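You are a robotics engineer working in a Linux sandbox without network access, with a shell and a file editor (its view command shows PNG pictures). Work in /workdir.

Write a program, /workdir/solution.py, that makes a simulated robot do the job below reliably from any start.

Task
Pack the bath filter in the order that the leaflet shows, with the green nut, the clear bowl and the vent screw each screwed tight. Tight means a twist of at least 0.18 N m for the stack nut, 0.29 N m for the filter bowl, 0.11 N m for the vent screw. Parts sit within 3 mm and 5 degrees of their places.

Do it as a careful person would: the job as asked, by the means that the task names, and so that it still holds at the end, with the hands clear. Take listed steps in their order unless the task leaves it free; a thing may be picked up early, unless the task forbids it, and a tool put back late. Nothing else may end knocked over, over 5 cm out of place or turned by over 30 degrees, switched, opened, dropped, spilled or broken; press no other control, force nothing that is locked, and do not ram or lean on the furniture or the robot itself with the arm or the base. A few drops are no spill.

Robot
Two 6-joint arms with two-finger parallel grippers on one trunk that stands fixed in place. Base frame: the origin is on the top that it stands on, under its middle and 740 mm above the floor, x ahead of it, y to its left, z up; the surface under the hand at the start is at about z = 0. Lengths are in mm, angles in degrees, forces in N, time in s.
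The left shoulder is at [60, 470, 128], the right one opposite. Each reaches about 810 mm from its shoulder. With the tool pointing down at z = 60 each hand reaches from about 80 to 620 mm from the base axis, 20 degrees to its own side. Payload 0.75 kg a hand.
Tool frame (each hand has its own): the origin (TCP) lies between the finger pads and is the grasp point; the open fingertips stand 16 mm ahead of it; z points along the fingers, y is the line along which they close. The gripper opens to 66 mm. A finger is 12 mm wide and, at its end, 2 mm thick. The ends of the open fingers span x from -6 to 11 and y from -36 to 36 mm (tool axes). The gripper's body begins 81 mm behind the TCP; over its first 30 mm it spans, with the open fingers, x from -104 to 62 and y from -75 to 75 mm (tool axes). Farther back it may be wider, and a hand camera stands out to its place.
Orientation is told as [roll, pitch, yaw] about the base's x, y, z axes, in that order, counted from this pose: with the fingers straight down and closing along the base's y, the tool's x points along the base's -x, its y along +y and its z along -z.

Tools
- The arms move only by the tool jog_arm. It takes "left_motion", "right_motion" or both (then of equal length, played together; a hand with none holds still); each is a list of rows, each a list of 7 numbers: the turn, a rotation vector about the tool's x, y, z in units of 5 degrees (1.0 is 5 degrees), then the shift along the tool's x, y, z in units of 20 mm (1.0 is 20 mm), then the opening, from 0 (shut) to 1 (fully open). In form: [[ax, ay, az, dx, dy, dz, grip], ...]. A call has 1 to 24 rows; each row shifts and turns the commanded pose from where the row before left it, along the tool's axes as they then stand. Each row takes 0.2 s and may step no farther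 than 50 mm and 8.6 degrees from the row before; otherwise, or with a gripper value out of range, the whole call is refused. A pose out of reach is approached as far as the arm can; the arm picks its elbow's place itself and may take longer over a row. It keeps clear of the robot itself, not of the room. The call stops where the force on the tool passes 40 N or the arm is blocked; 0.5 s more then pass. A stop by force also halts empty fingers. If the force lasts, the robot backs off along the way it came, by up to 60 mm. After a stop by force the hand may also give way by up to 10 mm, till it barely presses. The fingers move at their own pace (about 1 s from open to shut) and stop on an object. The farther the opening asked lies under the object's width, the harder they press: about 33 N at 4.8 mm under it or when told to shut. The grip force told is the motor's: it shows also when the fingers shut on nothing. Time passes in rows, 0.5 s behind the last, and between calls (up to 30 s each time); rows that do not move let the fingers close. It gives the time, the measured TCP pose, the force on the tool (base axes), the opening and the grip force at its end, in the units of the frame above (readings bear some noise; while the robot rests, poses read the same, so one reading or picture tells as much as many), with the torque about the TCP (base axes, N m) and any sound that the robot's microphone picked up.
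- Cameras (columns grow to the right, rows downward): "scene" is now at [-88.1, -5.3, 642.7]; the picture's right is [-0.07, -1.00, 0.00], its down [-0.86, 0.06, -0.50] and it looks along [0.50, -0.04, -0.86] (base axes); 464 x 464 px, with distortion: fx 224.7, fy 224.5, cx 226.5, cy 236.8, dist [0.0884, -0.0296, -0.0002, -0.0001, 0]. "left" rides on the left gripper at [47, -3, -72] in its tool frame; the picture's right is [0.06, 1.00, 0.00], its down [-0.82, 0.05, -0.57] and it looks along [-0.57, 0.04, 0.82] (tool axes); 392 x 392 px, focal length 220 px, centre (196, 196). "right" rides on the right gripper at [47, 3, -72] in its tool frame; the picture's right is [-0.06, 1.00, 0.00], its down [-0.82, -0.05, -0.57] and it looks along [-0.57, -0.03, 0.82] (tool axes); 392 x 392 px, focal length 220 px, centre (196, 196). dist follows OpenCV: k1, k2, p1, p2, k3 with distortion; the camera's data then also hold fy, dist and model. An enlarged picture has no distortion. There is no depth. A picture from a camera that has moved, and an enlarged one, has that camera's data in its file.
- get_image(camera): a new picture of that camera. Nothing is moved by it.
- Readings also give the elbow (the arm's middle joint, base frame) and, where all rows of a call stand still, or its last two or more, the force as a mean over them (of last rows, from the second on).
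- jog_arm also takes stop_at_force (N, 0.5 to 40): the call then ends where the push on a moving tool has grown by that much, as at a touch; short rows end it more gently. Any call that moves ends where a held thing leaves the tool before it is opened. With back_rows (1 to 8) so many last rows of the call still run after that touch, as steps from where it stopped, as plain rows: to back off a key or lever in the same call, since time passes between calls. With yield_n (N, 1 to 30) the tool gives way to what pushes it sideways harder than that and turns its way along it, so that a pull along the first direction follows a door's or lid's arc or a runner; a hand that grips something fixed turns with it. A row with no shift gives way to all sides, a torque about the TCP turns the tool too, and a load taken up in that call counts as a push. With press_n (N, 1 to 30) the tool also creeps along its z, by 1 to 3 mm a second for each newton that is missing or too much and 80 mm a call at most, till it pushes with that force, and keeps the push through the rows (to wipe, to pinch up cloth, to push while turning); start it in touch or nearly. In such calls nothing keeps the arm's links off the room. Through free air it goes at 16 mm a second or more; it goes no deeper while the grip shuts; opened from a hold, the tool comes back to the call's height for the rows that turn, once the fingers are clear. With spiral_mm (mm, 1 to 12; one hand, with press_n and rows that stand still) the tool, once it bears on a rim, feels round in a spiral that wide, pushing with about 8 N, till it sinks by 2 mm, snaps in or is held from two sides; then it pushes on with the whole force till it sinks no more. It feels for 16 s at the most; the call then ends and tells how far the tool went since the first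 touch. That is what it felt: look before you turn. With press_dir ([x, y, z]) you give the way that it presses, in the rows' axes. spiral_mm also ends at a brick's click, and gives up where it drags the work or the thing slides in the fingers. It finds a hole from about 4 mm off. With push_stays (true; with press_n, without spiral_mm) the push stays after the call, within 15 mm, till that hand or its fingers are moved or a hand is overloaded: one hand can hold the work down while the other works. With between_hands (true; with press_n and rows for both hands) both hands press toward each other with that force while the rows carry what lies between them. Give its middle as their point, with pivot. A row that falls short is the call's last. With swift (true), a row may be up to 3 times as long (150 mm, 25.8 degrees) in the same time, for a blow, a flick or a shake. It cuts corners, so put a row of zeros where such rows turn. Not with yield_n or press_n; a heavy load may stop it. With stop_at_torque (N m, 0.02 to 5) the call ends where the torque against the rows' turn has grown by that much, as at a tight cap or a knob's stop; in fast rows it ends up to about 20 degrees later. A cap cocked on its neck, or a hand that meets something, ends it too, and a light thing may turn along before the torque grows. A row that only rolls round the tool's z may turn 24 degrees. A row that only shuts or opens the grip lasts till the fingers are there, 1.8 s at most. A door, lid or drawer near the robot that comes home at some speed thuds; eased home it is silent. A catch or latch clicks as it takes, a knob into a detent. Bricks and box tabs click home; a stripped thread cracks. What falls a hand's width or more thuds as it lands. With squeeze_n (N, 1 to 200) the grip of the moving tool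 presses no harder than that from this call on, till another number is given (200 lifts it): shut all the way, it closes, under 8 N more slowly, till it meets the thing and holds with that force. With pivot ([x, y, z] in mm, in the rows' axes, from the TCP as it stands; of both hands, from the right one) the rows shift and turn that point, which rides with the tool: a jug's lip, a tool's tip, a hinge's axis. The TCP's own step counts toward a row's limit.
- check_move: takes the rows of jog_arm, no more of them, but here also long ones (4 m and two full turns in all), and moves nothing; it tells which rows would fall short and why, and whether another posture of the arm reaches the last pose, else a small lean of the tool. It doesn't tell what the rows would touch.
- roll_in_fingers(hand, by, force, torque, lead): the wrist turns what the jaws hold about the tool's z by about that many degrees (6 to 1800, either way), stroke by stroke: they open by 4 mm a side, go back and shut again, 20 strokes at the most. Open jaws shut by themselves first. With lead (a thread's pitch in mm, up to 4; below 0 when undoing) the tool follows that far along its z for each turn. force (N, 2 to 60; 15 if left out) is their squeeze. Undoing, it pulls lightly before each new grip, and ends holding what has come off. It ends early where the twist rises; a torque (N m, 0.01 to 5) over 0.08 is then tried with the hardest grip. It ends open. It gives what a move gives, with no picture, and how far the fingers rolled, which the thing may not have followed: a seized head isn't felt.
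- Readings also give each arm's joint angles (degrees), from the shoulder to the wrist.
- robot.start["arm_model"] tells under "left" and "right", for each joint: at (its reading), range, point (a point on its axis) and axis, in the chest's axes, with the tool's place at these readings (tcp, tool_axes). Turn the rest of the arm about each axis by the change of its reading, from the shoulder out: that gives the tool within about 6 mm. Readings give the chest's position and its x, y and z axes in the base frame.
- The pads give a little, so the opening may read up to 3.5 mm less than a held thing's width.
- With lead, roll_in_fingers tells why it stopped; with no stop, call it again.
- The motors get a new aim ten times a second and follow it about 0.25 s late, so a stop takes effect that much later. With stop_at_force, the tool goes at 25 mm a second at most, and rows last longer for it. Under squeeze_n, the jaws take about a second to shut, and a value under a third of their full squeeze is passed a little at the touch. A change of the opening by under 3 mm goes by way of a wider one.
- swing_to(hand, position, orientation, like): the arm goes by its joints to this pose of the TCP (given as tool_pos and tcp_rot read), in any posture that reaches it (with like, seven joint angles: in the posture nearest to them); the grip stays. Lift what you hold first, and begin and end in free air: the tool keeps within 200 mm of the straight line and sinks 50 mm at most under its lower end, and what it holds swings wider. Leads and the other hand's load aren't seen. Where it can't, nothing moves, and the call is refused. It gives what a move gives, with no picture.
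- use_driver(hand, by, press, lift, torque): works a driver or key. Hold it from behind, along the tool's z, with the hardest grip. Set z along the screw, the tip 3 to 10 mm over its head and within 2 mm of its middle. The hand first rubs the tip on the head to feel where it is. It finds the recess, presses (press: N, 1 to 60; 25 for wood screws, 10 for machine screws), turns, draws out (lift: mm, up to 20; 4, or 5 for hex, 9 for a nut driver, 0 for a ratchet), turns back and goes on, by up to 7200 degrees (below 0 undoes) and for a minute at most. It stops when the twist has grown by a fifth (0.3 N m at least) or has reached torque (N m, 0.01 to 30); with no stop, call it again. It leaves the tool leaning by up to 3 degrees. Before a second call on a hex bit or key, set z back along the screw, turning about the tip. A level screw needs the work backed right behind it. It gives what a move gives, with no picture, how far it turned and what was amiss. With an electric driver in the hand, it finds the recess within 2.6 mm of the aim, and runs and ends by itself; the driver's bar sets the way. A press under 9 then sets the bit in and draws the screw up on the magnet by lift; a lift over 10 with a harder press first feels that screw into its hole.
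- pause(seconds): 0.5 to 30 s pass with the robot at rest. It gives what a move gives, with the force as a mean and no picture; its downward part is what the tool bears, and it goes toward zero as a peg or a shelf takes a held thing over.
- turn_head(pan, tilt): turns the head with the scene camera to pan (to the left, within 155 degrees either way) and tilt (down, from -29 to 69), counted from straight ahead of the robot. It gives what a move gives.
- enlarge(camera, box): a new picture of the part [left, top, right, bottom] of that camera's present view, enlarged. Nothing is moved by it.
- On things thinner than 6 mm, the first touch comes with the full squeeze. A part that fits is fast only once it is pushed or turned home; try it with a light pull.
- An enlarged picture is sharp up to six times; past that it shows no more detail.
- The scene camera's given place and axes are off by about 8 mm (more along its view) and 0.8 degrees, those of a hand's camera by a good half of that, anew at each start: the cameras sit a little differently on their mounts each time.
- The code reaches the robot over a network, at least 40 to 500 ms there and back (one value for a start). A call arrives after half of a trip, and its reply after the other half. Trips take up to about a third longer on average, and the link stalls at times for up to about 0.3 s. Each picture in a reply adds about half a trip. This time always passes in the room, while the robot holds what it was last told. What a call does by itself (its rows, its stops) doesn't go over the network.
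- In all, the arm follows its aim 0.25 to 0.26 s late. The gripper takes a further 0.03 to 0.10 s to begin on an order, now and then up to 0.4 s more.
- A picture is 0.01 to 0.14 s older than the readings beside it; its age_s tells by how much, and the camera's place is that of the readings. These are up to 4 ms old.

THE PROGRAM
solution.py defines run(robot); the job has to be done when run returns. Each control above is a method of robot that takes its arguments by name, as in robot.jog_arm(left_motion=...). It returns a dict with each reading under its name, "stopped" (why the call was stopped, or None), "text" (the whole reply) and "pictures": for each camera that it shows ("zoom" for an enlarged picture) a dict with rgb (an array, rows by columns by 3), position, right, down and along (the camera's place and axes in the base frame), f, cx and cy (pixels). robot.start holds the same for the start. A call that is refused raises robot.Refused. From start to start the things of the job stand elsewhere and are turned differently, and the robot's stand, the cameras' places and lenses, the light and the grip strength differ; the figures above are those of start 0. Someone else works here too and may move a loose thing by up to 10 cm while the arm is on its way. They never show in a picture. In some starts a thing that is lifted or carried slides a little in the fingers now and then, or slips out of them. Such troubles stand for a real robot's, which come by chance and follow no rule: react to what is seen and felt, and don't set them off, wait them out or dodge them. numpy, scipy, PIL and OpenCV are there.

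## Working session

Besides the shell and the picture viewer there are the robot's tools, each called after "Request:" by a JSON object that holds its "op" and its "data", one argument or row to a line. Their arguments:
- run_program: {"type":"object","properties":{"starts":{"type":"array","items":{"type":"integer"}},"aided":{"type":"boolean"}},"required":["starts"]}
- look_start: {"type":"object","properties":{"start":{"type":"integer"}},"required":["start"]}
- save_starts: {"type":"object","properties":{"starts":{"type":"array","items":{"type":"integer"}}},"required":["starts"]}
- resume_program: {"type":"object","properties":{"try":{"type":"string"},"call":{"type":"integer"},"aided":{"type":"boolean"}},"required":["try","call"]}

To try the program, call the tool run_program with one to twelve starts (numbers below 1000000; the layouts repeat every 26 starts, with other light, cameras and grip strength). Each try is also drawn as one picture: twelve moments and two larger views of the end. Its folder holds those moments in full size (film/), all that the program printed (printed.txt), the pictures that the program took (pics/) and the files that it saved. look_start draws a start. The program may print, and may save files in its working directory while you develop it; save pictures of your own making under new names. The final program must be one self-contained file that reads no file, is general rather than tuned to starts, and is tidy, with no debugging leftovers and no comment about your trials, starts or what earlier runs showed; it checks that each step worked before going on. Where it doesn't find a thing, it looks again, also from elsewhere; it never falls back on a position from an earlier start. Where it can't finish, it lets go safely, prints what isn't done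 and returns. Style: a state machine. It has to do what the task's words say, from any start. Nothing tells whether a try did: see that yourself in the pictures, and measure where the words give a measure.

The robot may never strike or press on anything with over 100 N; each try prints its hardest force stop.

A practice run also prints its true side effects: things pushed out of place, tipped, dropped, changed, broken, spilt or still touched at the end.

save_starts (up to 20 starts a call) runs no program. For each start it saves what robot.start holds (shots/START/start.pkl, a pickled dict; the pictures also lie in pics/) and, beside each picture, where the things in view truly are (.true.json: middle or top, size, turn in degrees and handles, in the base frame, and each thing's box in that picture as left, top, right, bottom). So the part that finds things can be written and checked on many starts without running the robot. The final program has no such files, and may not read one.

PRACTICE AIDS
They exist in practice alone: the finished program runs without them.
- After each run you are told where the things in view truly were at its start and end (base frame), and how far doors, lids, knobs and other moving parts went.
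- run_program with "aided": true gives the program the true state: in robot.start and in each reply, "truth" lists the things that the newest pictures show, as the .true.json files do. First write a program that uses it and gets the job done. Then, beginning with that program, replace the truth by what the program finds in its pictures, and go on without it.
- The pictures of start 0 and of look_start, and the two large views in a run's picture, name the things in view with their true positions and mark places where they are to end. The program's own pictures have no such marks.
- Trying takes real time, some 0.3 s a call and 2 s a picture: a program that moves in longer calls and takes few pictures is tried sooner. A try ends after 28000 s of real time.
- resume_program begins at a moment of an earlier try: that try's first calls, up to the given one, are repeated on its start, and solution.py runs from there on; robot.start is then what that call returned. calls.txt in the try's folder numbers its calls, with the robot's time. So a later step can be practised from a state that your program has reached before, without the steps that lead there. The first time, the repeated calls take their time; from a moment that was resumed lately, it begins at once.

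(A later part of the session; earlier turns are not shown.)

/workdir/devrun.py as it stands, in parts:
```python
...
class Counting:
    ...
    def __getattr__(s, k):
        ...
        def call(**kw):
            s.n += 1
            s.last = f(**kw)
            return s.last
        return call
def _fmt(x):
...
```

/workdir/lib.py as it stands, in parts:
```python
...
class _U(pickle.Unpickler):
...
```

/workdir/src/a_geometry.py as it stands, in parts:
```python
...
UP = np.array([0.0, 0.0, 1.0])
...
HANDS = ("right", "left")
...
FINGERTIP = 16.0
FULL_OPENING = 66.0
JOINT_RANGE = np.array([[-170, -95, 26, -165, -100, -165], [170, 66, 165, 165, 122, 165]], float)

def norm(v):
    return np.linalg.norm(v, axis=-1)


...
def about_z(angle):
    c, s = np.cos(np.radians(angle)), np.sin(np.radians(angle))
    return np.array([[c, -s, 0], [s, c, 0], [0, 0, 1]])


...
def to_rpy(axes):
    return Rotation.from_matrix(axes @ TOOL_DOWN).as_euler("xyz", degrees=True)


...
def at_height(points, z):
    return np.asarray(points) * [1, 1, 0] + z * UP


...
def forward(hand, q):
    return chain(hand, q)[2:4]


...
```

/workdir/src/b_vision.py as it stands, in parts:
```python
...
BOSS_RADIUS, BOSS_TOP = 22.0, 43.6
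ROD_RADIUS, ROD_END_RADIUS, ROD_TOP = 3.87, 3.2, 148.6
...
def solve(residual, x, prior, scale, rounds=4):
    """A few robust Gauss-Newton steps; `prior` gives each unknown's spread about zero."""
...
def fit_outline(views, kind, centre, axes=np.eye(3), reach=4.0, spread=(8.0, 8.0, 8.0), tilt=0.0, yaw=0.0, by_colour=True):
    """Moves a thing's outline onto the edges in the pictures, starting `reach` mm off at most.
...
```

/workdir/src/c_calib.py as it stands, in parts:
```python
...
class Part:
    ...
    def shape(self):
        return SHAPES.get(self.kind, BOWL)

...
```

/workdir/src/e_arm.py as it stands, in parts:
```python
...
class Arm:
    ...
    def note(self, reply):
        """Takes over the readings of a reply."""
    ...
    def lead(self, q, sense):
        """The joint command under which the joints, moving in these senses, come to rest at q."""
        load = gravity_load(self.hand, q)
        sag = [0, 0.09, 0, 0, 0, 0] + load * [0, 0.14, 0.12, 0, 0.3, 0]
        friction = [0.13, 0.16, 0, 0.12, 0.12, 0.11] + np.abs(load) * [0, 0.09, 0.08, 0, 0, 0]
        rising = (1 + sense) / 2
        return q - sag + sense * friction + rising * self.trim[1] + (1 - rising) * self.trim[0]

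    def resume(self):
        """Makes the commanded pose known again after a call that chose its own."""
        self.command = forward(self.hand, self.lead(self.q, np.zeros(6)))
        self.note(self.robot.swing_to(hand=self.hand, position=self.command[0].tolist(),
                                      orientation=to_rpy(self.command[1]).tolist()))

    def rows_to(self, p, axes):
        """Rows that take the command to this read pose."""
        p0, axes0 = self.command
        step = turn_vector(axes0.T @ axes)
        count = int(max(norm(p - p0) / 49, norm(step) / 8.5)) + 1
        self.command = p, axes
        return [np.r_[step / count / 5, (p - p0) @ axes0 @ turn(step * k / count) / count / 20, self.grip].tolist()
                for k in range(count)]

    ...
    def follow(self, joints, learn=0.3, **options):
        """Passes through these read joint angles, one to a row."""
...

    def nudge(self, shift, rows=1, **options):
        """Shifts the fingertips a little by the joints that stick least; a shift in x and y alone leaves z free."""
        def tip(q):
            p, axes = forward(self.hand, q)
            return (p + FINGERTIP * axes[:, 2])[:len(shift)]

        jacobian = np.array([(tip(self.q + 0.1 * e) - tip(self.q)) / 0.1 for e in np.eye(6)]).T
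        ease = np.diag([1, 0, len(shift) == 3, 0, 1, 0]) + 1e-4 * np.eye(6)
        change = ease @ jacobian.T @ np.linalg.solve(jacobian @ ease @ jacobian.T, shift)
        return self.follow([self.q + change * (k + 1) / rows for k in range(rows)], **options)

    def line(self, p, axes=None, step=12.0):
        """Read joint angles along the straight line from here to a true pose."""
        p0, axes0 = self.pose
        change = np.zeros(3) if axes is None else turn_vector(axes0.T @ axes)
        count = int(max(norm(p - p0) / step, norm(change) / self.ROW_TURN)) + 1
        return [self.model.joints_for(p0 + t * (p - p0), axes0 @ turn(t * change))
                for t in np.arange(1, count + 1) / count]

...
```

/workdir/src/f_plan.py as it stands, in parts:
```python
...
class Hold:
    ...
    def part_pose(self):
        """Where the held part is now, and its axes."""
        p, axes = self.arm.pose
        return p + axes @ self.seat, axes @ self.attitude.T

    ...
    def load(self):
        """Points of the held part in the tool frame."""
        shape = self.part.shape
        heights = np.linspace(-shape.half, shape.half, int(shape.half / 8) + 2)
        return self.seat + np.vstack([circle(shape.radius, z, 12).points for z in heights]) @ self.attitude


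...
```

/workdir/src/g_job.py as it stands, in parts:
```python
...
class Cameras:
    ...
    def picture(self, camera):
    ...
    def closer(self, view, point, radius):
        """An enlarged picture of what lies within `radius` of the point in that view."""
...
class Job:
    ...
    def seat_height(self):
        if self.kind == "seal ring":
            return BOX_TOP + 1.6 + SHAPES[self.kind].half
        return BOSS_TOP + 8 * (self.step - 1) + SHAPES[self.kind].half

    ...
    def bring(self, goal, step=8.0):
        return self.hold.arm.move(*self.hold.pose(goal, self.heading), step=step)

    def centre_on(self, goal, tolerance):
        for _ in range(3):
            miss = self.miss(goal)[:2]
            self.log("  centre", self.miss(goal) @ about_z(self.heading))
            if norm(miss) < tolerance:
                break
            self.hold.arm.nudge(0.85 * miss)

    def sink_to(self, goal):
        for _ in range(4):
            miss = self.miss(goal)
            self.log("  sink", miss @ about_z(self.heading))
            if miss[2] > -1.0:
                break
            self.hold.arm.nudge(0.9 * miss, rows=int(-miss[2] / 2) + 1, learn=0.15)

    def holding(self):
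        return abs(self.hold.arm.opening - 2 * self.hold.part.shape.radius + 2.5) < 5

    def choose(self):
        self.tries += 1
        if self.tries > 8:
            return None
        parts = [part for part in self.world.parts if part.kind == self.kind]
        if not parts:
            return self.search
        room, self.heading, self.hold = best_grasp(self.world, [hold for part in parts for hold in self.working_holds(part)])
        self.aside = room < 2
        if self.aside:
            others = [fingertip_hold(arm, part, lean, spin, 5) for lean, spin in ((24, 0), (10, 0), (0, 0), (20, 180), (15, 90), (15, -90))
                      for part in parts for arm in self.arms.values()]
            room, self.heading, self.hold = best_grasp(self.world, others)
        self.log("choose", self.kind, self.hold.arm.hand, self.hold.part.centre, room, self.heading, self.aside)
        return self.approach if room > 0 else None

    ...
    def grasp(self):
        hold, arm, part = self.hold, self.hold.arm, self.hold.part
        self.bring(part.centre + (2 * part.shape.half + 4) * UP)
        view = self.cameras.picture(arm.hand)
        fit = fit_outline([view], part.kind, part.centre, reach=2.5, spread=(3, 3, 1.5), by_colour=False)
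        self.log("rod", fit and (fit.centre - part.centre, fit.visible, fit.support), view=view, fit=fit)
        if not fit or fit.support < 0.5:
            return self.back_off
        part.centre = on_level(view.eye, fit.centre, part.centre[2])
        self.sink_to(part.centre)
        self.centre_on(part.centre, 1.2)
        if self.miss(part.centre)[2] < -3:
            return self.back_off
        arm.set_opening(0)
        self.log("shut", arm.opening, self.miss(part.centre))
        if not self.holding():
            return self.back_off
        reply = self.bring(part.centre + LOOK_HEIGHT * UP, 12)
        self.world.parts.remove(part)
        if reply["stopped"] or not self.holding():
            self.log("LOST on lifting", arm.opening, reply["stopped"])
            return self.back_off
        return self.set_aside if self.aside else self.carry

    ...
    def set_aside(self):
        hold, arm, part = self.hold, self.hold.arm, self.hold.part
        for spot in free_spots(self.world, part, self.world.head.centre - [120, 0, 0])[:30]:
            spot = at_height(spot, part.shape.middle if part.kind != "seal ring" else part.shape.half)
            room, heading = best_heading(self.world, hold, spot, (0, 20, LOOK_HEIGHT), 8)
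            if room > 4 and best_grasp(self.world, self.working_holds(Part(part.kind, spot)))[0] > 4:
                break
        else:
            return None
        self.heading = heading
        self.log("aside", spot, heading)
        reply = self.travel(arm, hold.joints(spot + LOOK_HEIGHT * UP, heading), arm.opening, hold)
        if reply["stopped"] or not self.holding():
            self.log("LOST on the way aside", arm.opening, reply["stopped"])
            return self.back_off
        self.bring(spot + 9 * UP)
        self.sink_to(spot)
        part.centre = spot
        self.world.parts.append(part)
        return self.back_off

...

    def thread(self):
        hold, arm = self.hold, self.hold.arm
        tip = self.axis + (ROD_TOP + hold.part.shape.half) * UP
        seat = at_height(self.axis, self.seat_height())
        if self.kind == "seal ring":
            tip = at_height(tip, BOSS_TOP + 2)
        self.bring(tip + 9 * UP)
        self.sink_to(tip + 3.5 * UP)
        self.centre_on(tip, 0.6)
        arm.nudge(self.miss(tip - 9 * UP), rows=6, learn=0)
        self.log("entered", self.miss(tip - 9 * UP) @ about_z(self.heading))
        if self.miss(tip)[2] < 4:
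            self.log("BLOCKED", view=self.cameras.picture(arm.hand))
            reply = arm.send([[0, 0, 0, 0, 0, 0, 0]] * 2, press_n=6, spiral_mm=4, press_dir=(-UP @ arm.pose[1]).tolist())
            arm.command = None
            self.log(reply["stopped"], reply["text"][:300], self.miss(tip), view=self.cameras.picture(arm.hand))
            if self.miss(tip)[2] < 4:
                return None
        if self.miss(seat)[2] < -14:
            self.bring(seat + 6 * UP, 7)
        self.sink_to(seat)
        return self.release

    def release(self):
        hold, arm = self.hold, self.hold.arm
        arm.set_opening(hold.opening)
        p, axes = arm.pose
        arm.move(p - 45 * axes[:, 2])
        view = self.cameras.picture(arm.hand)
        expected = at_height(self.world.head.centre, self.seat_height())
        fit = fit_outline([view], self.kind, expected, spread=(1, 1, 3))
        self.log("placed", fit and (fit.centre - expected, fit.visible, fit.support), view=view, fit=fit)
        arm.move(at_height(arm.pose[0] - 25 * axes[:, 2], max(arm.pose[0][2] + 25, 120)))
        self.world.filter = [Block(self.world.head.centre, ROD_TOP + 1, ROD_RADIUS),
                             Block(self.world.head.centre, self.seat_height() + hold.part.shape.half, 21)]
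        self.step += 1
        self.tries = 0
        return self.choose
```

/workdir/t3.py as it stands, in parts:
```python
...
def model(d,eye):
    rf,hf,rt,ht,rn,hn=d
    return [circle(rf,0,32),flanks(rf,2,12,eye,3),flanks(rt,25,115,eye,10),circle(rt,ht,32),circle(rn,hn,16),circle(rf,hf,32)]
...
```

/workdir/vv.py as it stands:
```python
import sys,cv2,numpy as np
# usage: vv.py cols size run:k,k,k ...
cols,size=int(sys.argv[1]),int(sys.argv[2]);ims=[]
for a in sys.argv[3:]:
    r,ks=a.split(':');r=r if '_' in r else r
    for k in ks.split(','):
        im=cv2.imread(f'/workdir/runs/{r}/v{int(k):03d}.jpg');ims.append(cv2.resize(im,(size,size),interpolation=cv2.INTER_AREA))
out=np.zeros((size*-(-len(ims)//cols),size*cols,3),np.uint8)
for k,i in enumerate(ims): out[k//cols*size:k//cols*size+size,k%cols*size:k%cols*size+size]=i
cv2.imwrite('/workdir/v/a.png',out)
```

View /workdir/v/a.png

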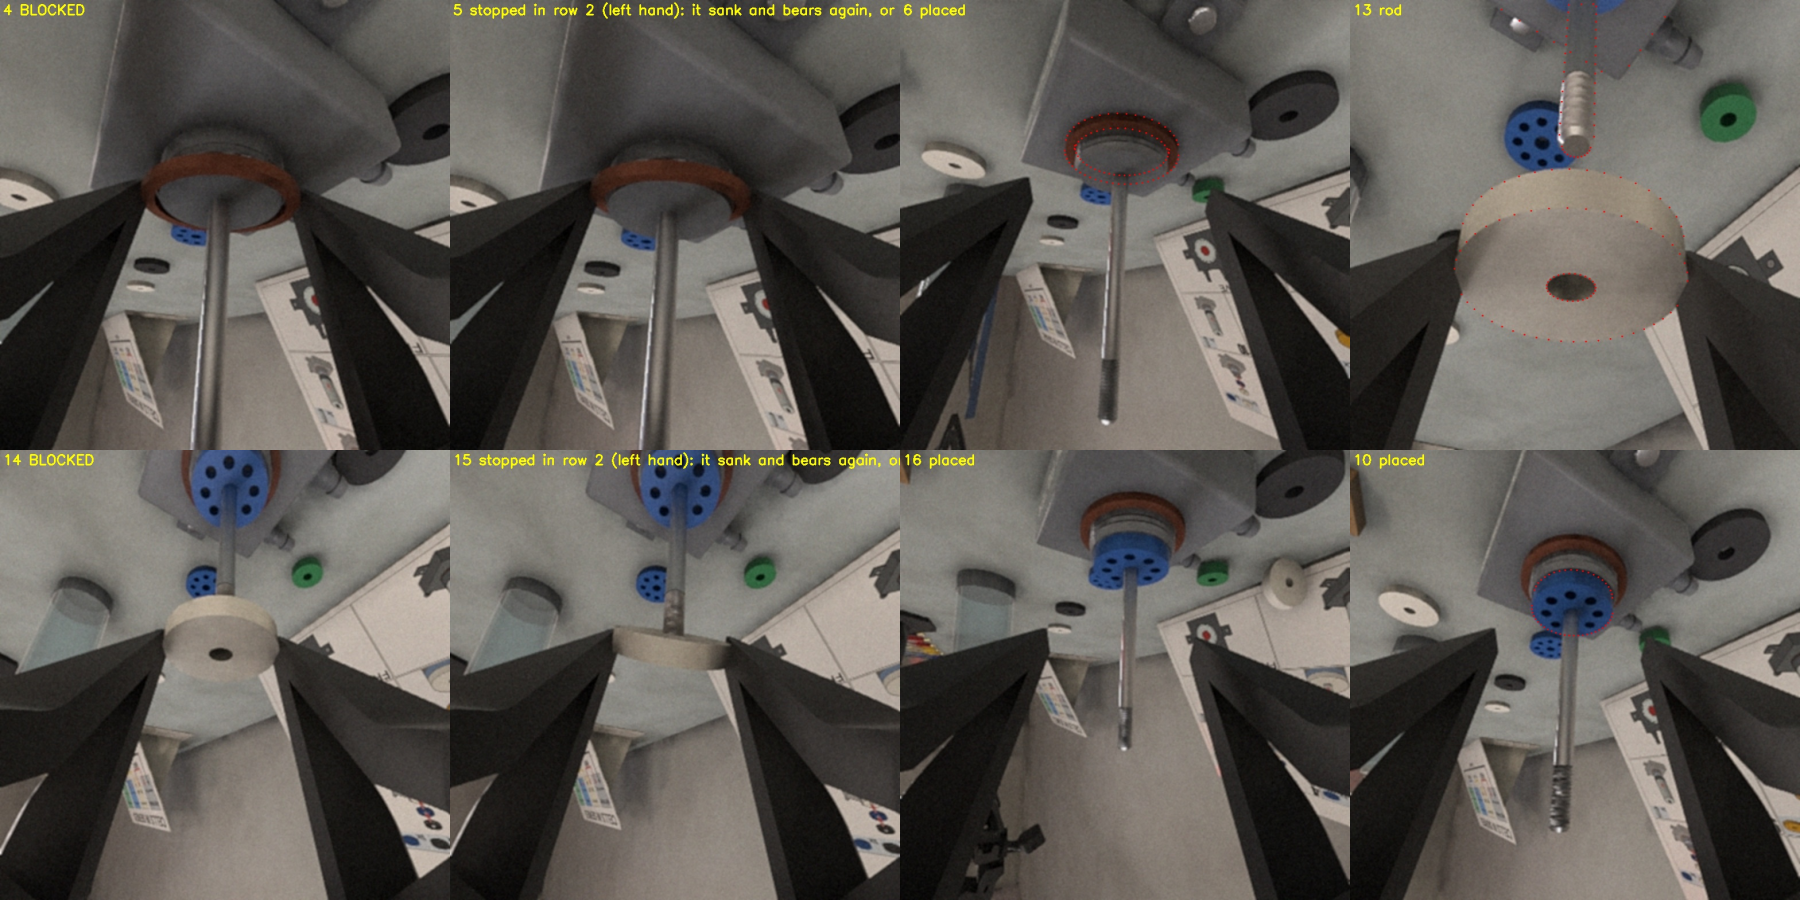

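```bash
cd /workdir && cat > t13.py <<'E'
import re,glob
for d in sorted(glob.glob('runs/020_*'))+sorted(glob.glob('runs/019_*')):
    L=open(d+'/log.txt').read()
    for m in re.finditer(r'choose (\w+) \w+ (left|right)(?:(?!choose).)*?held \S+ \(\[(.*?)\], (\S+),.*?rod \(\[(.*?)\].*?== thread (\d+)(.*?)(== release|$)',L,re.S):
        body=m.group(7)
        c=re.findall(r'centre \[(.*?)\]',body);e=re.findall(r'entered \[(.*?)\]',body)
        f=lambda s:' '.join('%5.1f'%float(x) for x in s.split())
        print(d[5:],m.group(6).rjust(2),m.group(2)[0],'held',f(m.group(3)),'tilt',m.group(4),'rod',f(m.group(5)),'| c',len(c),f(c[-1]),'| e',f(e[0]),'B' if 'BLOCKED' in body else '')
E
python t13.py
```

```text
020_start0  0 l held   1.3  -0.3   1.3 tilt 0.93 rod  -0.2  -0.1   0.0 | c 3  -0.7   0.4  -5.4 | e  -1.1   1.2  -5.5 B
020_start0  1 l held   0.2  -0.4  -0.5 tilt 2.07 rod  -0.1  -0.0   0.3 | c 1  -0.1   0.2  -4.4 | e   0.1   0.3  -2.1 
020_start0  2 l held   0.3  -0.3   0.3 tilt 3.13 rod   0.0  -0.4   0.2 | c 1  -0.1  -0.1  -0.2 | e  -0.0  -0.2  -1.9 
020_start0  3 l held   4.1  -0.5  -1.1 tilt 5.55 rod  -0.2  -0.4   0.5 | c 3  -1.4   0.1  -5.8 | e   0.9   0.3  -1.5 
020_start3  0 l held   2.1  -0.4   2.1 tilt 0.85 rod  -0.3  -0.3   0.1 | c 3  -0.2  -0.9  -4.6 | e  -1.3  -0.7  -6.9 B
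020_start3  1 l held   0.4  -0.4  -1.4 tilt 4.88 rod  -0.7  -0.2   0.1 | c 1   0.3   0.2  -2.0 | e   0.2   0.2  -0.9 
020_start3  2 l held  -0.4  -0.3  -0.6 tilt 1.93 rod  -0.3  -0.5  -0.2 | c 3   0.2  -0.7  -4.2 | e  -1.5   0.3  -9.9 B
020_start3  3 l held  -0.0  -0.4  -0.7 tilt 5.93 rod  -0.8  -0.3   0.0 | c 3  -0.3   0.7  -4.3 | e   0.2   0.3  -0.8 
020_start4  0 l held   4.6  -0.3   1.6 tilt 0.63 rod  -0.4  -0.4  -0.1 | c 1   0.5   0.2  -3.9 | e   1.0   0.4  -0.5 
020_start5  0 l held   1.2   0.2   1.5 tilt 1.16 rod   1.0   0.5  -0.5 | c 3   0.0   0.1  -4.9 | e  -1.3  -1.1  -6.2 B
020_start5  1 l held   9.3   0.2  -1.6 tilt 3.75 rod   0.9   0.7  -0.7 | c 3   0.4  -0.3  -3.5 | e   0.4  -0.5   2.1 
020_start5  2 l held   0.8   0.4  -1.7 tilt 3.79 rod  -0.3   0.8  -0.1 | c 2   0.4  -0.1  -3.8 | e   0.3  -0.1  -0.5 
020_start5  3 l held   5.5   0.3  -3.8 tilt 7.46 rod  -0.0   0.5   0.4 | c 1  -0.4   0.5  -4.2 | e   0.1   0.4   2.1 
020_start5  4 l held   4.1   0.2  -3.6 tilt 1.71 rod  -0.1   0.1   0.1 | c 1  -0.3   0.4  -4.8 | e   0.2   0.0   0.9 
020_start5  5 l held   0.9   0.2   0.8 tilt 1.64 rod   0.1   0.3   0.7 | c 3  -1.4  -0.1  -4.6 | e  -0.1   0.2   2.1 
020_start5  6 r held  -0.8  -0.5   0.4 tilt 1.28 rod   0.3   0.0  -0.4 | c 2  -0.3  -0.1  -3.6 | e  -0.1   0.0  -1.2 
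020_start5  7 r held   4.1  -0.5   0.1 tilt 0.67 rod   0.4  -0.4  -0.0 | c 3  -0.4  -0.1  -1.6 | e   0.0   0.1  -0.8 
020_start6  0 l held  -0.5  -0.1   2.9 tilt 1.80 rod   0.1  -0.2   0.8 | c 2  -0.1  -0.2  -3.7 | e   0.1   0.2  -1.1 
020_start6  1 l held  -0.1  -0.1  -2.0 tilt 4.46 rod   0.6  -0.1   0.1 | c 1  -0.5  -0.1  -4.5 | e   0.8  -0.1  -4.5 
020_start6  2 l held  -1.1  -0.1  -1.7 tilt 4.30 rod   0.1  -0.1   0.2 | c 1  -0.3  -0.4  -2.7 | e  -0.1  -0.1  -1.7 
```

```bash
cd /workdir && sed -n '/== choose 1/,$p' runs/020_start4/log.txt | grep -v '^left_' | cut -c1-150 | head -40; echo; sed -n '/== choose 8/,$p' runs/020_start5/log.txt | grep -v '^left_' | cut -c1-150 | head -24; echo;  sed -n '/== choose 3/,$p' runs/020_start6/log.txt | grep -v '^left_' | cut -c1-150 | head -40
```

```text
  73  133.3 == choose 1
  73  133.3 choose grid disc left [263.01  91.94   4.  ] 8.00 -61.77 False
  73  133.3 == approach 1
  75    0.0 look None ((grid disc, [270.23 139.89   4.  ])) [v6]
  75    0.0 == choose 1
  75    0.0 choose grid disc left [192.25 220.62   4.  ] 8.00 -62.06 False
  75    0.0 == approach 1
  77    0.0 look ([ 0.25 -2.13 -2.23], 1.00, 0.98) ((carbon pad, [177.01 145.76   4.  ])) [v7]
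  77    0.0 == choose 1
  77    0.0 choose grid disc left [191.66 220.07   4.  ] 8.00 -62.22 False
  77    0.0 == approach 1
  79    0.0 look ([ 1.05 -1.58 -2.1 ], 1.00, 0.98) () [v8]
  79    0.0 == grasp 1
  81    0.0 rod ([ 0.56 -1.43 -1.44], 1.00, 0.75) [v9]
  81    0.0   sink [ -0.25   1.04 -12.22]
  82  143.9   sink [ 1.24  1.41 -3.93]
  83  144.9   sink [9.5  2.13 3.14]
  83  144.9   centre [9.5  2.13 3.14]
  84  145.7   centre [ 4.68  0.43 -0.01]
  85  146.4   centre [ 2.41 -0.16 -1.64]
  86  147.3 == back_off 1
  88  149.3 == choose 1
  88  149.3 choose grid disc left [191.64 220.03   4.  ] 8.00 -62.23 False
  88  149.3 == approach 1
  90    0.0 look ([ 1.08 -1.42 -2.14], 1.00, 0.98) () [v10]
  90    0.0 == grasp 1
  92    0.0 rod ([ 0.4  -1.19 -1.47], 1.00, 0.72) [v11]
  92    0.0   sink [ -0.66  -0.46 -12.44]
  93  155.6   sink [ 0.25  1.55 -4.  ]
  94  156.8   sink [ 1.29  1.13 -1.97]
  95  157.8   sink [12.6   3.55 -3.9 ]
  96  158.9   centre [5.77 0.04 0.07]
  97  159.7   centre [ 1.57  0.32 -3.56]
  98  160.5   centre [-0.97  0.21 -5.72]
  98  160.5 == back_off 1
 100  162.7 == choose 1
 100  162.7 choose grid disc left [191.48 220.44   4.  ] 8.00 -62.22 False
 100  162.7 == approach 1
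 102    0.0 look ([  4.56 -13.47   3.93], 1.00, 0.92) () [v12]
 102    0.0 == choose 1

 261  385.8 == choose 8
 261  385.8 choose carbon pad right [ 402.13 -132.73    4.  ] 8.00 44.59 True
 261  385.8 == approach 8
 263    0.0 look ([ 1.07  0.04 -0.14], 0.92, 1.00) () [v35]
 263    0.0 == grasp 8
 265    0.0 rod ([-0.08  0.11 -0.49], 1.00, 0.94) [v36]
 265    0.0   sink [ -1.24   0.91 -11.7 ]
 266  395.1   sink [-0.76  1.06 -7.49]
 267  396.7   sink [-0.57  0.82 -8.62]
 268  398.4   sink [-0.12  0.9  -9.36]
 269  400.1   centre [  0.29   0.95 -10.6 ]
 269  400.1 == back_off 8
 271  402.1 == choose 8
 271  402.1 choose carbon pad right [ 403.19 -132.88    4.  ] 8.00 44.49 True
 271  402.1 == approach 8
 273    0.0 look ([-0.3   0.29 -0.15], 1.00, 1.00) () [v37]
 273    0.0 == grasp 8
 275    0.0 rod ([ 0.19 -0.02 -0.3 ], 1.00, 0.96) [v38]
 275    0.0   sink [ -1.     0.42 -10.39]
 276  408.5   sink [-1.56  0.79 -7.63]
 277  409.9   sink [-1.38  0.69 -8.36]
 278  411.7   sink [-1.03  0.6  -9.36]
 279  413.3   centre [ -0.5    0.81 -10.51]
 279  413.3 == back_off 8

 120  202.6 == choose 3
 120  202.6 choose grid disc left [126.38 101.9    4.  ] 8.00 -79.78 False
 120  202.6 == approach 3
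 123    0.0 look ([  4.26 -13.28   4.88], 1.00, 0.90) () [v13]
 123    0.0 == choose 3
 123    0.0 choose grid disc left [131.66  84.9    4.  ] 8.00 -79.46 False
 123    0.0 == approach 3
 125    0.0 look ([-0.99  3.54  4.3 ], 1.00, 0.90) () [v14]
 125    0.0 == grasp 3
 127    0.0 rod ([-1.15  4.69  3.78], 1.00, 0.69) [v15]
 127    0.0   sink [ -7.18   3.73 -14.6 ]
 128  216.8   sink [-5.14  2.86 -6.27]
 129  218.3   sink [-6.54  3.6  -6.36]
 130  219.7   sink [-7.33  4.58 -6.92]
 131  221.1   centre [-7.21  4.05 -6.91]
 132  222.1   centre [-4.52  3.33 -7.09]
 133  223.0   centre [-2.05  6.85 -7.32]
 134  223.9 == back_off 3
 136  226.0 == choose 3
 136  226.0 choose grid disc left [131.19  87.7    4.  ] 8.00 -79.45 False
 136  226.0 == approach 3
 138    0.0 look ([-13.02  -0.53   4.57], 1.00, 0.88) () [v16]
 138    0.0 == choose 3
 138    0.0 choose grid disc left [118.37  84.42   4.  ] 8.00 -81.39 False
 138    0.0 == approach 3
 140    0.0 look ([-0.8   3.17  4.23], 1.00, 0.90) () [v17]
 140    0.0 == grasp 3
 142    0.0 rod ([-0.78  4.62  3.98], 1.00, 0.68) [v18]
 142    0.0   sink [ -4.31   5.23 -13.62]
 143  234.8   sink [-3.26  3.23 -7.66]
 144  236.2   sink [-4.1   6.65 -6.73]
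 145  237.7   sink [-3.5   6.95 -6.16]
 146  238.5   centre [-2.56  5.79 -5.53]
 147  239.6   centre [-4.27  4.45 -7.6 ]
 148  240.6   centre [-6.11  2.88 -9.47]
 149  241.6 == back_off 3
 151  243.9 == choose 3
 151  243.9 choose grid disc left [118.46  86.28   4.  ] 8.00 -81.34 False
 151  243.9 == approach 3
 153    0.0 look ([-11.72  -1.49   1.73], 1.00, 0.90) () [v19]
```

```bash
cd /workdir && cat > t12.py <<'E'
exec(open('lib.py').read())
for r in ('020_start6','020_start4'):
  for f in sorted(glob.glob(f'runs/{r}/s*.pkl'))[2:34]:
    j,n,k=_U(open(f,'rb')).load()
    if j.hold and n not in('approach',): a=j.hold.arm;print(k,n,a.hand,a.q,a.trim[:,[1,2,4]].ravel())
  print(j.arms['left'].model.values)
E
python t12.py; sed -n '/== choose 2/,/== choose 3/p' runs/020_start6/log.txt | grep -v '^left_' | cut -c1-150
```

```text
50 grasp left [-30.69  27.1   84.84 -21.56  54.87  59.49] [-0.07 -0.28 -0.13  0.15  0.22  0.05]
55 carry left [-30.5   26.97  84.89 -21.5   55.05  59.23] [ 0.04 -0.38 -0.02  0.13  0.12  0.14]
56 align left [-56.58  24.71  64.53  -0.17  68.76   1.93] [ 0.08 -0.38 -0.04  0.13  0.1   0.14]
58 thread left [-56.59  24.63  64.71  -0.15  68.61   1.92] [ 0.08 -0.38 -0.04  0.13  0.1   0.14]
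66 release left [-56.81  27.34  92.91   2.21  28.59   0.44] [ 0.08 -0.38  0.01  0.16 -0.06  0.14]
70 choose left [-56.65  14.93  98.11   1.75  35.4    0.83] [ 0.08 -0.38  0.01  0.16 -0.17  0.25]
72 grasp left [-79.72  27.42  86.55  -0.13  43.81   2.17] [ 0.08 -0.38  0.13  0.17 -0.25  0.25]
78 carry left [-79.61  27.24  87.1   -0.24  43.46   2.3 ] [ 0.1  -0.5   0.18  0.17 -0.19  0.37]
79 align left [-56.27  24.37  64.33  -0.03  69.09   1.79] [ 0.22 -0.5   0.2   0.17 -0.29  0.37]
81 thread left [-56.28  24.35  64.64  -0.02  68.8    1.77] [ 0.22 -0.5   0.2   0.17 -0.29  0.37]
89 release left [-56.25  27.39  88.07  -0.73  37.04   2.58] [ 0.21 -0.5   0.19  0.13 -0.18  0.37]
93 choose left [-55.89  16.81  92.25  -0.91  43.24   2.8 ] [ 0.16 -0.5   0.19  0.13 -0.26  0.55]
95 grasp left [-69.3   15.6  105.65  -0.22  36.54   2.24] [ 0.09 -0.5   0.26  0.13 -0.23  0.55]
102 carry left [-69.15  15.27 106.34  -0.56  36.29   3.  ] [ 0.12 -0.62  0.37  0.15 -0.24  0.79]
103 align left [-56.28  24.66  64.18  -0.2   69.34   2.04] [ 0.12 -0.62  0.31  0.21 -0.3   0.79]
105 thread left [-56.29  24.61  64.26  -0.13  69.22   1.97] [ 0.12 -0.62  0.31  0.21 -0.3   0.79]
116 release left [ -55.85   21.58  116.15 -176.93   21.66  178.54] [ 0.14 -0.62  0.28  0.21 -0.08  0.79]
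120 choose left [ -55.83    4.82  129.23 -176.14   17.79  177.16] [ 0.02 -0.62  0.04  0.21 -0.12  0.79]
123 choose left [-77.27  -1.07 128.39  -4.67  30.74   7.17] [-0.   -0.62  0.04  0.21 -0.12  0.77]
125 grasp left [-77.16   2.   124.34  -5.2   31.59   7.78] [-0.   -0.5   0.04  0.13 -0.12  0.67]
134 back_off left [-71.46   5.75 133.15 -52.62  19.69  56.98] [-0.   -0.5  -0.07  0.1   0.24  0.31]
136 choose left [-71.3    1.38 130.95 -43.91  24.86  47.15] [-0.09 -0.38 -0.07  0.1   0.24  0.19]
138 choose left [-77.25   1.16 125.23  -4.57  30.75   7.2 ] [-0.09 -0.3  -0.07  0.1   0.24  0.31]
140 grasp left [-79.29   1.61 125.36  -4.71  31.04   7.49] [-0.09 -0.3  -0.07  0.06  0.28  0.31]
149 back_off left [-64.06  13.4  121.99 -50.51  45.    48.01] [-0.09 -0.3  -0.12  0.07  0.54 -0.05]
[-0.12 -0.11 -0.01 -0.18 -1.7  -1.13 -0.   -0.03 -0.02 -8.08 -3.07  5.09 -0.14 -0.18 -0.   -8.37  1.2  -0.46]
51 choose left [-33.26  19.62  96.65 -23.64  51.44  61.76] [ 0.01 -0.06 -0.14  0.08 -0.06  0.02]
53 grasp left [-33.27  19.86  96.27 -23.65  51.25  61.85] [ 0.01  0.04 -0.26  0.02 -0.06  0.02]
59 carry left [-33.22  19.5   96.99 -23.79  50.67  61.75] [ 0.05 -0.07 -0.28  0.07 -0.03  0.07]
60 align left [-60.74  18.23  73.97  -0.87  64.91   1.53] [ 0.05 -0.07 -0.28  0.12 -0.03  0.07]
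62 thread left [-60.82  18.19  74.02  -0.72  64.94   1.36] [ 0.05 -0.07 -0.28  0.12 -0.03  0.07]
69 release left [-60.62  22.31 100.8   -2.26  26.22   2.87] [ 0.05 -0.07 -0.34  0.13 -0.02  0.07]
73 choose left [-60.69   9.68 104.83  -2.43  35.33   2.86] [ 0.06 -0.07 -0.34  0.13 -0.07  0.06]
75 choose left [-61.38   7.6  116.35  -1.09  33.18   2.22] [ 0.09 -0.07 -0.39  0.13  0.01  0.06]
77 choose left [-61.08 -18.25 146.    -1.97  29.31   3.2 ] [ 0.11 -0.07 -0.31  0.13 -0.01  0.06]
79 grasp left [-61.37 -18.29 146.    -1.47  29.53   3.21] [ 0.11 -0.11 -0.31  0.16 -0.01  0.09]
86 back_off left [ -61.99  -12.13  158.71  178.07    4.49 -177.75] [ 0.11 -0.11 -0.37  0.19 -0.01  0.31]
88 choose left [-61.81 -20.28 156.29  -2.35   9.6    2.88] [ 0.17 -0.1  -0.37  0.19 -0.01  0.19]
90 grasp left [-61.5  -17.88 145.76  -1.13  29.9    2.96] [ 0.17 -0.11 -0.37  0.14 -0.01  0.19]
98 back_off left [ -64.21  -11.65  162.51  165.32   14.91 -164.57] [ 0.17 -0.12 -0.37  0.19  0.09  0.11]
100 choose left [ -64.21  -20.71  160.53  116.37    4.8  -115.12] [ 0.1  -0.19 -0.25  0.19  0.09  0.11]
102 choose left [-63.94 -18.18 146.14   4.86  29.53  -4.85] [ 0.1  -0.25 -0.25  0.17  0.09  0.17]
104 grasp left [-64.17 -14.98 143.33   5.04  29.    -5.28] [ 0.1  -0.37 -0.21  0.29  0.09  0.17]
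114 back_off left [-58.54 -17.7  149.93 -22.93  17.95   5.66] [ 0.22 -0.19 -0.44  0.47  0.03  0.29]
116 choose left [-64.31 -19.23 142.79   0.63  30.79 -19.35] [ 0.1  -0.07 -0.44  0.47  0.03  0.17]
118 choose left [-66.45 -11.66 139.88   8.44  34.77  -8.31] [ 0.1  -0.07 -0.56  0.35  0.15  0.17]
120 grasp left [-66.4  -14.72 142.06   8.75  35.6   -8.45] [-0.02 -0.07 -0.68  0.35  0.27  0.17]
129 back_off left [-79.98   2.27 133.39  30.31  52.06 -30.44] [-0.02 -0.07 -0.8   0.23  0.63  0.17]
[ 0.41  0.01  0.08  0.61 -1.45 -1.06  0.    0.01  0.    7.76  1.93 -1.05 -0.25  0.15 -0.02 -5.37  0.5  -0.12]
  93  160.1 == choose 2
  93  160.1 choose felt pad left [219.32  21.96   4.  ] 8.00 -70.43 False
  93  160.1 == approach 2
  95    0.0 look ([ 0.46  0.54 -0.01], 1.00, 1.00) () [v9]
  95    0.0 == grasp 2
  97    0.0 rod ([ 0.03  0.06 -0.18], 1.00, 1.00) [v10]
  97    0.0   sink [ -0.7    0.02 -12.23]
  98  166.1   sink [-0.1  -0.5  -2.96]
  99  167.1   sink [-0.81 -0.9  -0.97]
  99  167.1   centre [-0.81 -0.9  -0.97]
 100  168.0   centre [-0.71 -0.84 -0.89]
 101  169.0 shut 37.80 [-0.92  0.37 -0.87]
 102  170.4 == carry 2
 103  173.5 == align 2
 105    0.0 held 37.50 ([-1.08 -0.13 -1.74], 4.30, 1.00, 0.90)
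 105    0.0 rod ([ 0.05 -0.1   0.25], 0.73, 0.61) [v11]
 105    0.0 == thread 2
 106  175.3   sink [ 0.61 -1.   -5.8 ]
 107  176.5   sink [ 0.59 -0.32 -2.45]
 108  177.5   sink [-0.3  -0.42  0.78]
 108  177.5   centre [-0.3  -0.42 -2.72]
 109  179.5 entered [-0.15 -0.15 -1.68]
 110  181.8   sink [ -1.36   0.14 -73.47]
 113  191.3   sink [ -1.29  -0.94 -26.14]
 114  194.7   sink [ -1.61  -0.73 -11.44]
 115  196.6   sink [ -2.13  -1.26 -10.78]
 116  198.5 == release 2
 119    0.0 placed ([ 0.55  0.11 -2.12], 1.00, 0.21) [v12]
 120  202.6 == choose 3
```

```bash
cd /workdir && cat > t12.py <<'E'
exec(open('lib.py').read())
for r in ('020_start5',):
  for f in sorted(glob.glob(f'runs/{r}/s*.pkl')):
    j,n,k=_U(open(f,'rb')).load()
    if 255<k<281 and j.hold and n not in('approach',): a=j.hold.arm;print(k,n,a.hand,a.q,j.hold.attitude[:,2],j.hold.attitude[:,0],j.hold.opening)
  print(j.world.head.centre,[(p.kind,p.centre) for p in j.world.parts])
E
python t12.py; python vv.py 3 560 020_start5:35,36; python - <<'E'
import cv2,numpy as np,glob
a=cv2.imread('/workdir/v/a.png');f=sorted(glob.glob('/workdir/runs/020_start5/film/*'));print(f)
E
```

```text
257 release right [54.31 18.73 91.28 -2.81 47.72 -2.08] [ 0.41 -0.01 -0.91] [-0.91 -0.   -0.41] 54.0
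261 choose right [54.38 10.29 90.01 -2.47 57.39 -3.14] [ 0.41 -0.01 -0.91] [-0.91 -0.   -0.41] 54.0
263 grasp right [ 44.76  20.7   96.22  -2.57  50.4  -92.34] [ 0.26  0.   -0.97] [-0. -1. -0.] 52
269 back_off right [ 44.56  19.91 107.36  -1.82  31.63 -92.93] [ 0.26  0.   -0.97] [-0. -1. -0.] 52
271 choose right [ 44.62  16.86 105.09  -1.63  37.04 -93.13] [ 0.26  0.   -0.97] [-0. -1. -0.] 52
273 grasp right [ 44.93  20.13  96.69  -2.3   50.53 -92.03] [ 0.26  0.   -0.97] [-0. -1. -0.] 52
279 back_off right [ 44.47  20.07 107.07  -1.27  31.85 -93.61] [ 0.26  0.   -0.97] [-0. -1. -0.] 52
[366.79 -45.51   0.  ] [('grid disc', array([434.96, 209.39,   4.  ])), ('felt pad', array([ 336.58, -252.17,    4.  ])), ('carbon pad', array([ 405.77, -130.65,    4.  ])), ('press disc', array([ 255.19, -210.16,    4.  ])), ('stack nut', array([ 180.99, -127.75,    7.  ])), ('vent screw', array([ 322.15, -174.79,   14.  ])), ('filter bowl', array([ 478.16, -218.46,   65.  ]))]
['/workdir/runs/020_start5/film/00_0s.png', '/workdir/runs/020_start5/film/01_18s.png', '/workdir/runs/020_start5/film/02_43s.png', '/workdir/runs/020_start5/film/03_72s.png', '/workdir/runs/020_start5/film/04_110s.png', '/workdir/runs/020_start5/film/05_138s.png', '/workdir/runs/020_start5/film/06_174s.png', '/workdir/runs/020_start5/film/07_220s.png', '/workdir/runs/020_start5/film/08_275s.png', '/workdir/runs/020_start5/film/09_342s.png', '/workdir/runs/020_start5/film/10_422s.png', '/workdir/runs/020_start5/film/11_504s.png']
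```

View /workdir/v/a.png

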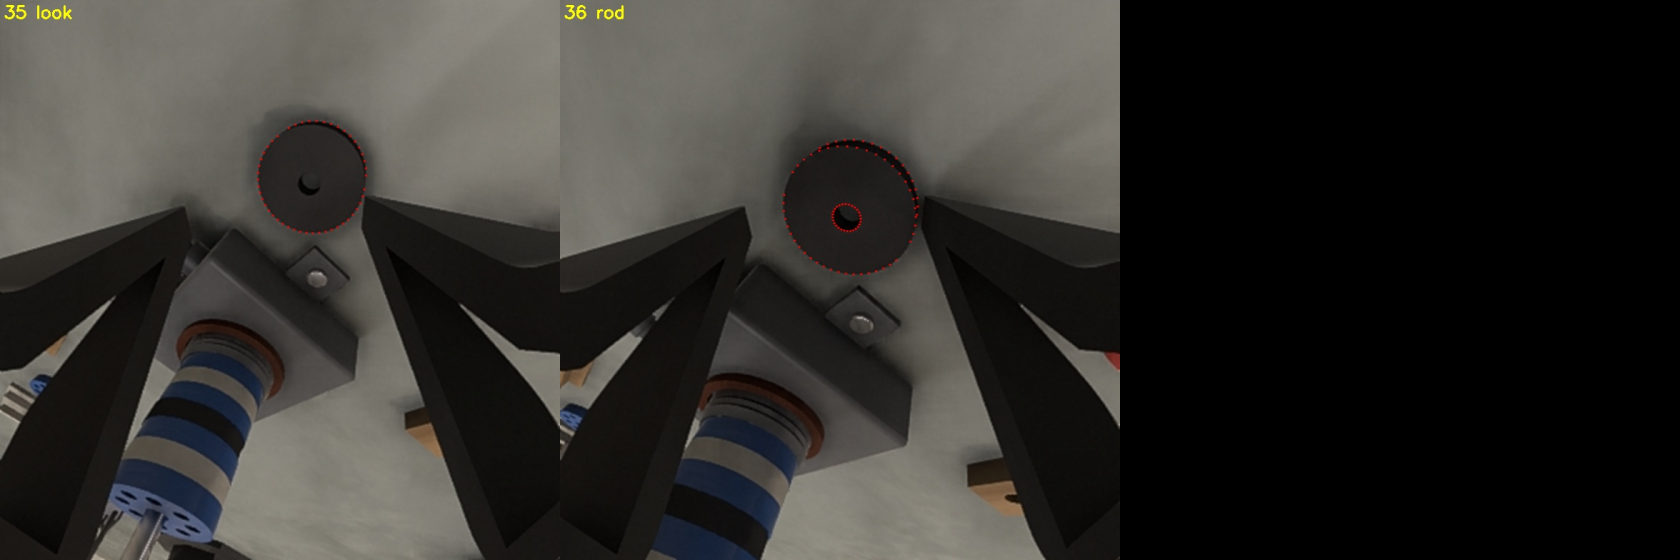

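```bash
cd /workdir && python - <<'E'
import re
def sub(f,a,b,c=1):
    s=open(f).read(); assert a in s,(f,a); open(f,'w').write(s.replace(a,b,c))
sub('src/a_geometry.py','[-170, -95, 26, -165, -100, -165]','[-170, -95, 26, -165, 18, -165]')
s=open('src/e_arm.py').read()
a=s.index('    def nudge');b=s.index('    def line')
s=s[:a]+'''    def nudge(self, shift, rows=1, **options):
        """Shifts the fingertips a little by the joints that stick least; a coordinate given as nan is left free."""
        bound = ~np.isnan(shift)

        def tip(q):
            p, axes = forward(self.hand, q)
            return (p + FINGERTIP * axes[:, 2])[bound]

        jacobian = np.array([(tip(self.q + 0.1 * e) - tip(self.q)) / 0.1 for e in np.eye(6)]).T
        ease = np.diag([1, 0, bound[2], 0, bound[0], 0]) + 1e-4 * np.eye(6)
        change = ease @ jacobian.T @ np.linalg.solve(jacobian @ ease @ jacobian.T, shift[bound])
        return self.follow([self.q + change * (k + 1) / rows for k in range(rows)], **options)

'''+s[b:]
a=s.index('    def resume');b=s.index('    def rows_to')
s=s[:a]+'''    def resume(self):
        """Makes the commanded pose known again after a call that chose its own."""
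        p, axes = forward(self.hand, self.lead(self.q, np.zeros(6)))
        self.note(self.robot.swing_to(hand=self.hand, position=p.tolist(), orientation=to_rpy(axes).tolist()))
        self.command = p, axes

'''+s[b:]
open('src/e_arm.py','w').write(s)
s=open('src/g_job.py').read()
a=s.index('    def centre_on');b=s.index('    def holding')
s=s[:a]+'''    def centre_on(self, goal, tolerance):
        for _ in range(4):
            miss = self.miss(goal)
            self.log("  centre", miss @ about_z(self.heading))
            if norm(miss[:2]) < tolerance:
                break
            self.hold.arm.nudge(0.85 * miss * [1, 1, np.nan])

    def sink_to(self, goal, step=6.0):
        reply = self.bring(goal, step)
        for _ in range(2):
            miss = self.miss(goal)
            self.log("  sink", miss @ about_z(self.heading))
            if not -4 < miss[2] < -0.8:
                break
            reply = self.hold.arm.nudge(miss * [np.nan, np.nan, 0.9], learn=0.1)
        return reply

'''+s[b:]
s=s.replace(', (20, 180), (15, 90), (15, -90))',', (20, 180))')
s=s.replace('''        self.sink_to(part.centre)
        self.centre_on(part.centre, 1.2)
''','''        self.sink_to(part.centre)
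        self.centre_on(part.centre, 2.5)
''')
s=s.replace('''        self.bring(spot + 9 * UP)
        self.sink_to(spot)''','''        self.bring(spot + 9 * UP)
        self.sink_to(spot + 0.5 * UP)''')
a=s.index('    def thread');b=s.index('    def release')
s=s[:a]+'''    def thread(self):
        hold, arm = self.hold, self.hold.arm
        tip = self.axis + (ROD_TOP + hold.part.shape.half) * UP
        seat = at_height(self.axis, self.seat_height())
        if self.kind == "seal ring":
            tip = at_height(tip, BOSS_TOP + 2)
        self.bring(tip + 14 * UP)
        self.sink_to(tip + 4 * UP)
        for attempt in range(6):
            self.centre_on(tip, 0.5)
            view = self.cameras.picture(arm.hand)
            centre, axes = hold.part_pose()
            zoom = self.cameras.closer(view, centre - 20 * UP, 55)
            fit = fit_outline([zoom], hold.part.kind, centre, axes, 1.5, (2, 2, 2), tilt=3.0, by_colour=False)
            rod = fit_outline([zoom], "rod", self.axis, self.world.head.axes, 2.0, (1, 1, 0.5), by_colour=False)
            self.log("rod", fit and ((fit.centre - centre) @ about_z(self.heading), fit.tilt, fit.support), rod and ((rod.centre - self.axis) @ about_z(self.heading), rod.support), view=zoom, fit=[rod, fit])
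            arm.nudge(self.miss(tip - 6 * UP), rows=5, learn=0)
            self.log("entered", self.miss(tip - 6 * UP) @ about_z(self.heading))
            if self.miss(tip)[2] > 2.5:
                break
            self.log("BLOCKED", view=self.cameras.picture(arm.hand))
            arm.nudge(self.miss(tip + 4 * UP), rows=3, learn=0)
            tip = at_height(self.axis, tip[2]) + about_z(self.heading + 180 * attempt + 90 * (attempt // 2)) @ [1.2, 0, 0]
        else:
            return None
        for _ in range(3):
            if not self.sink_to(seat + UP, 7)["stopped"]:
                break
        return self.release

'''+s[b:]
open('src/g_job.py','w').write(s)
sub('devrun.py',"            return s.last\n","""            r = s.last
            with open('replies.txt', 'a') as fo:
                fo.write('%d %s %s %s\\n' % (s.n, k, {a: (len(b) if 'motion' in a else b) for a, b in kw.items()}, ' '.join('%s=%s' % (a.replace('contact_', ''), r[a]) for a in r if a.split('_')[0] in HANDS and (a.split('_')[0] + '_motion' in kw or a.split('_')[0] == kw.get('hand')) and 'elbow' not in a)))
            if r.get('stopped'):
                with open('log.txt', 'a') as fo: fo.write('%4d STOP %s %s\\n' % (s.n, k, r['stopped']))
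            return s.last
""")
E
cat build.sh; ./build.sh devrun.py
```

```text
#!/bin/sh
# usage: build.sh [extra files]  -> solution.py
cd /workdir; cat src/[a-z]_*.py "$@" > solution.py; python3 -m py_compile solution.py
```

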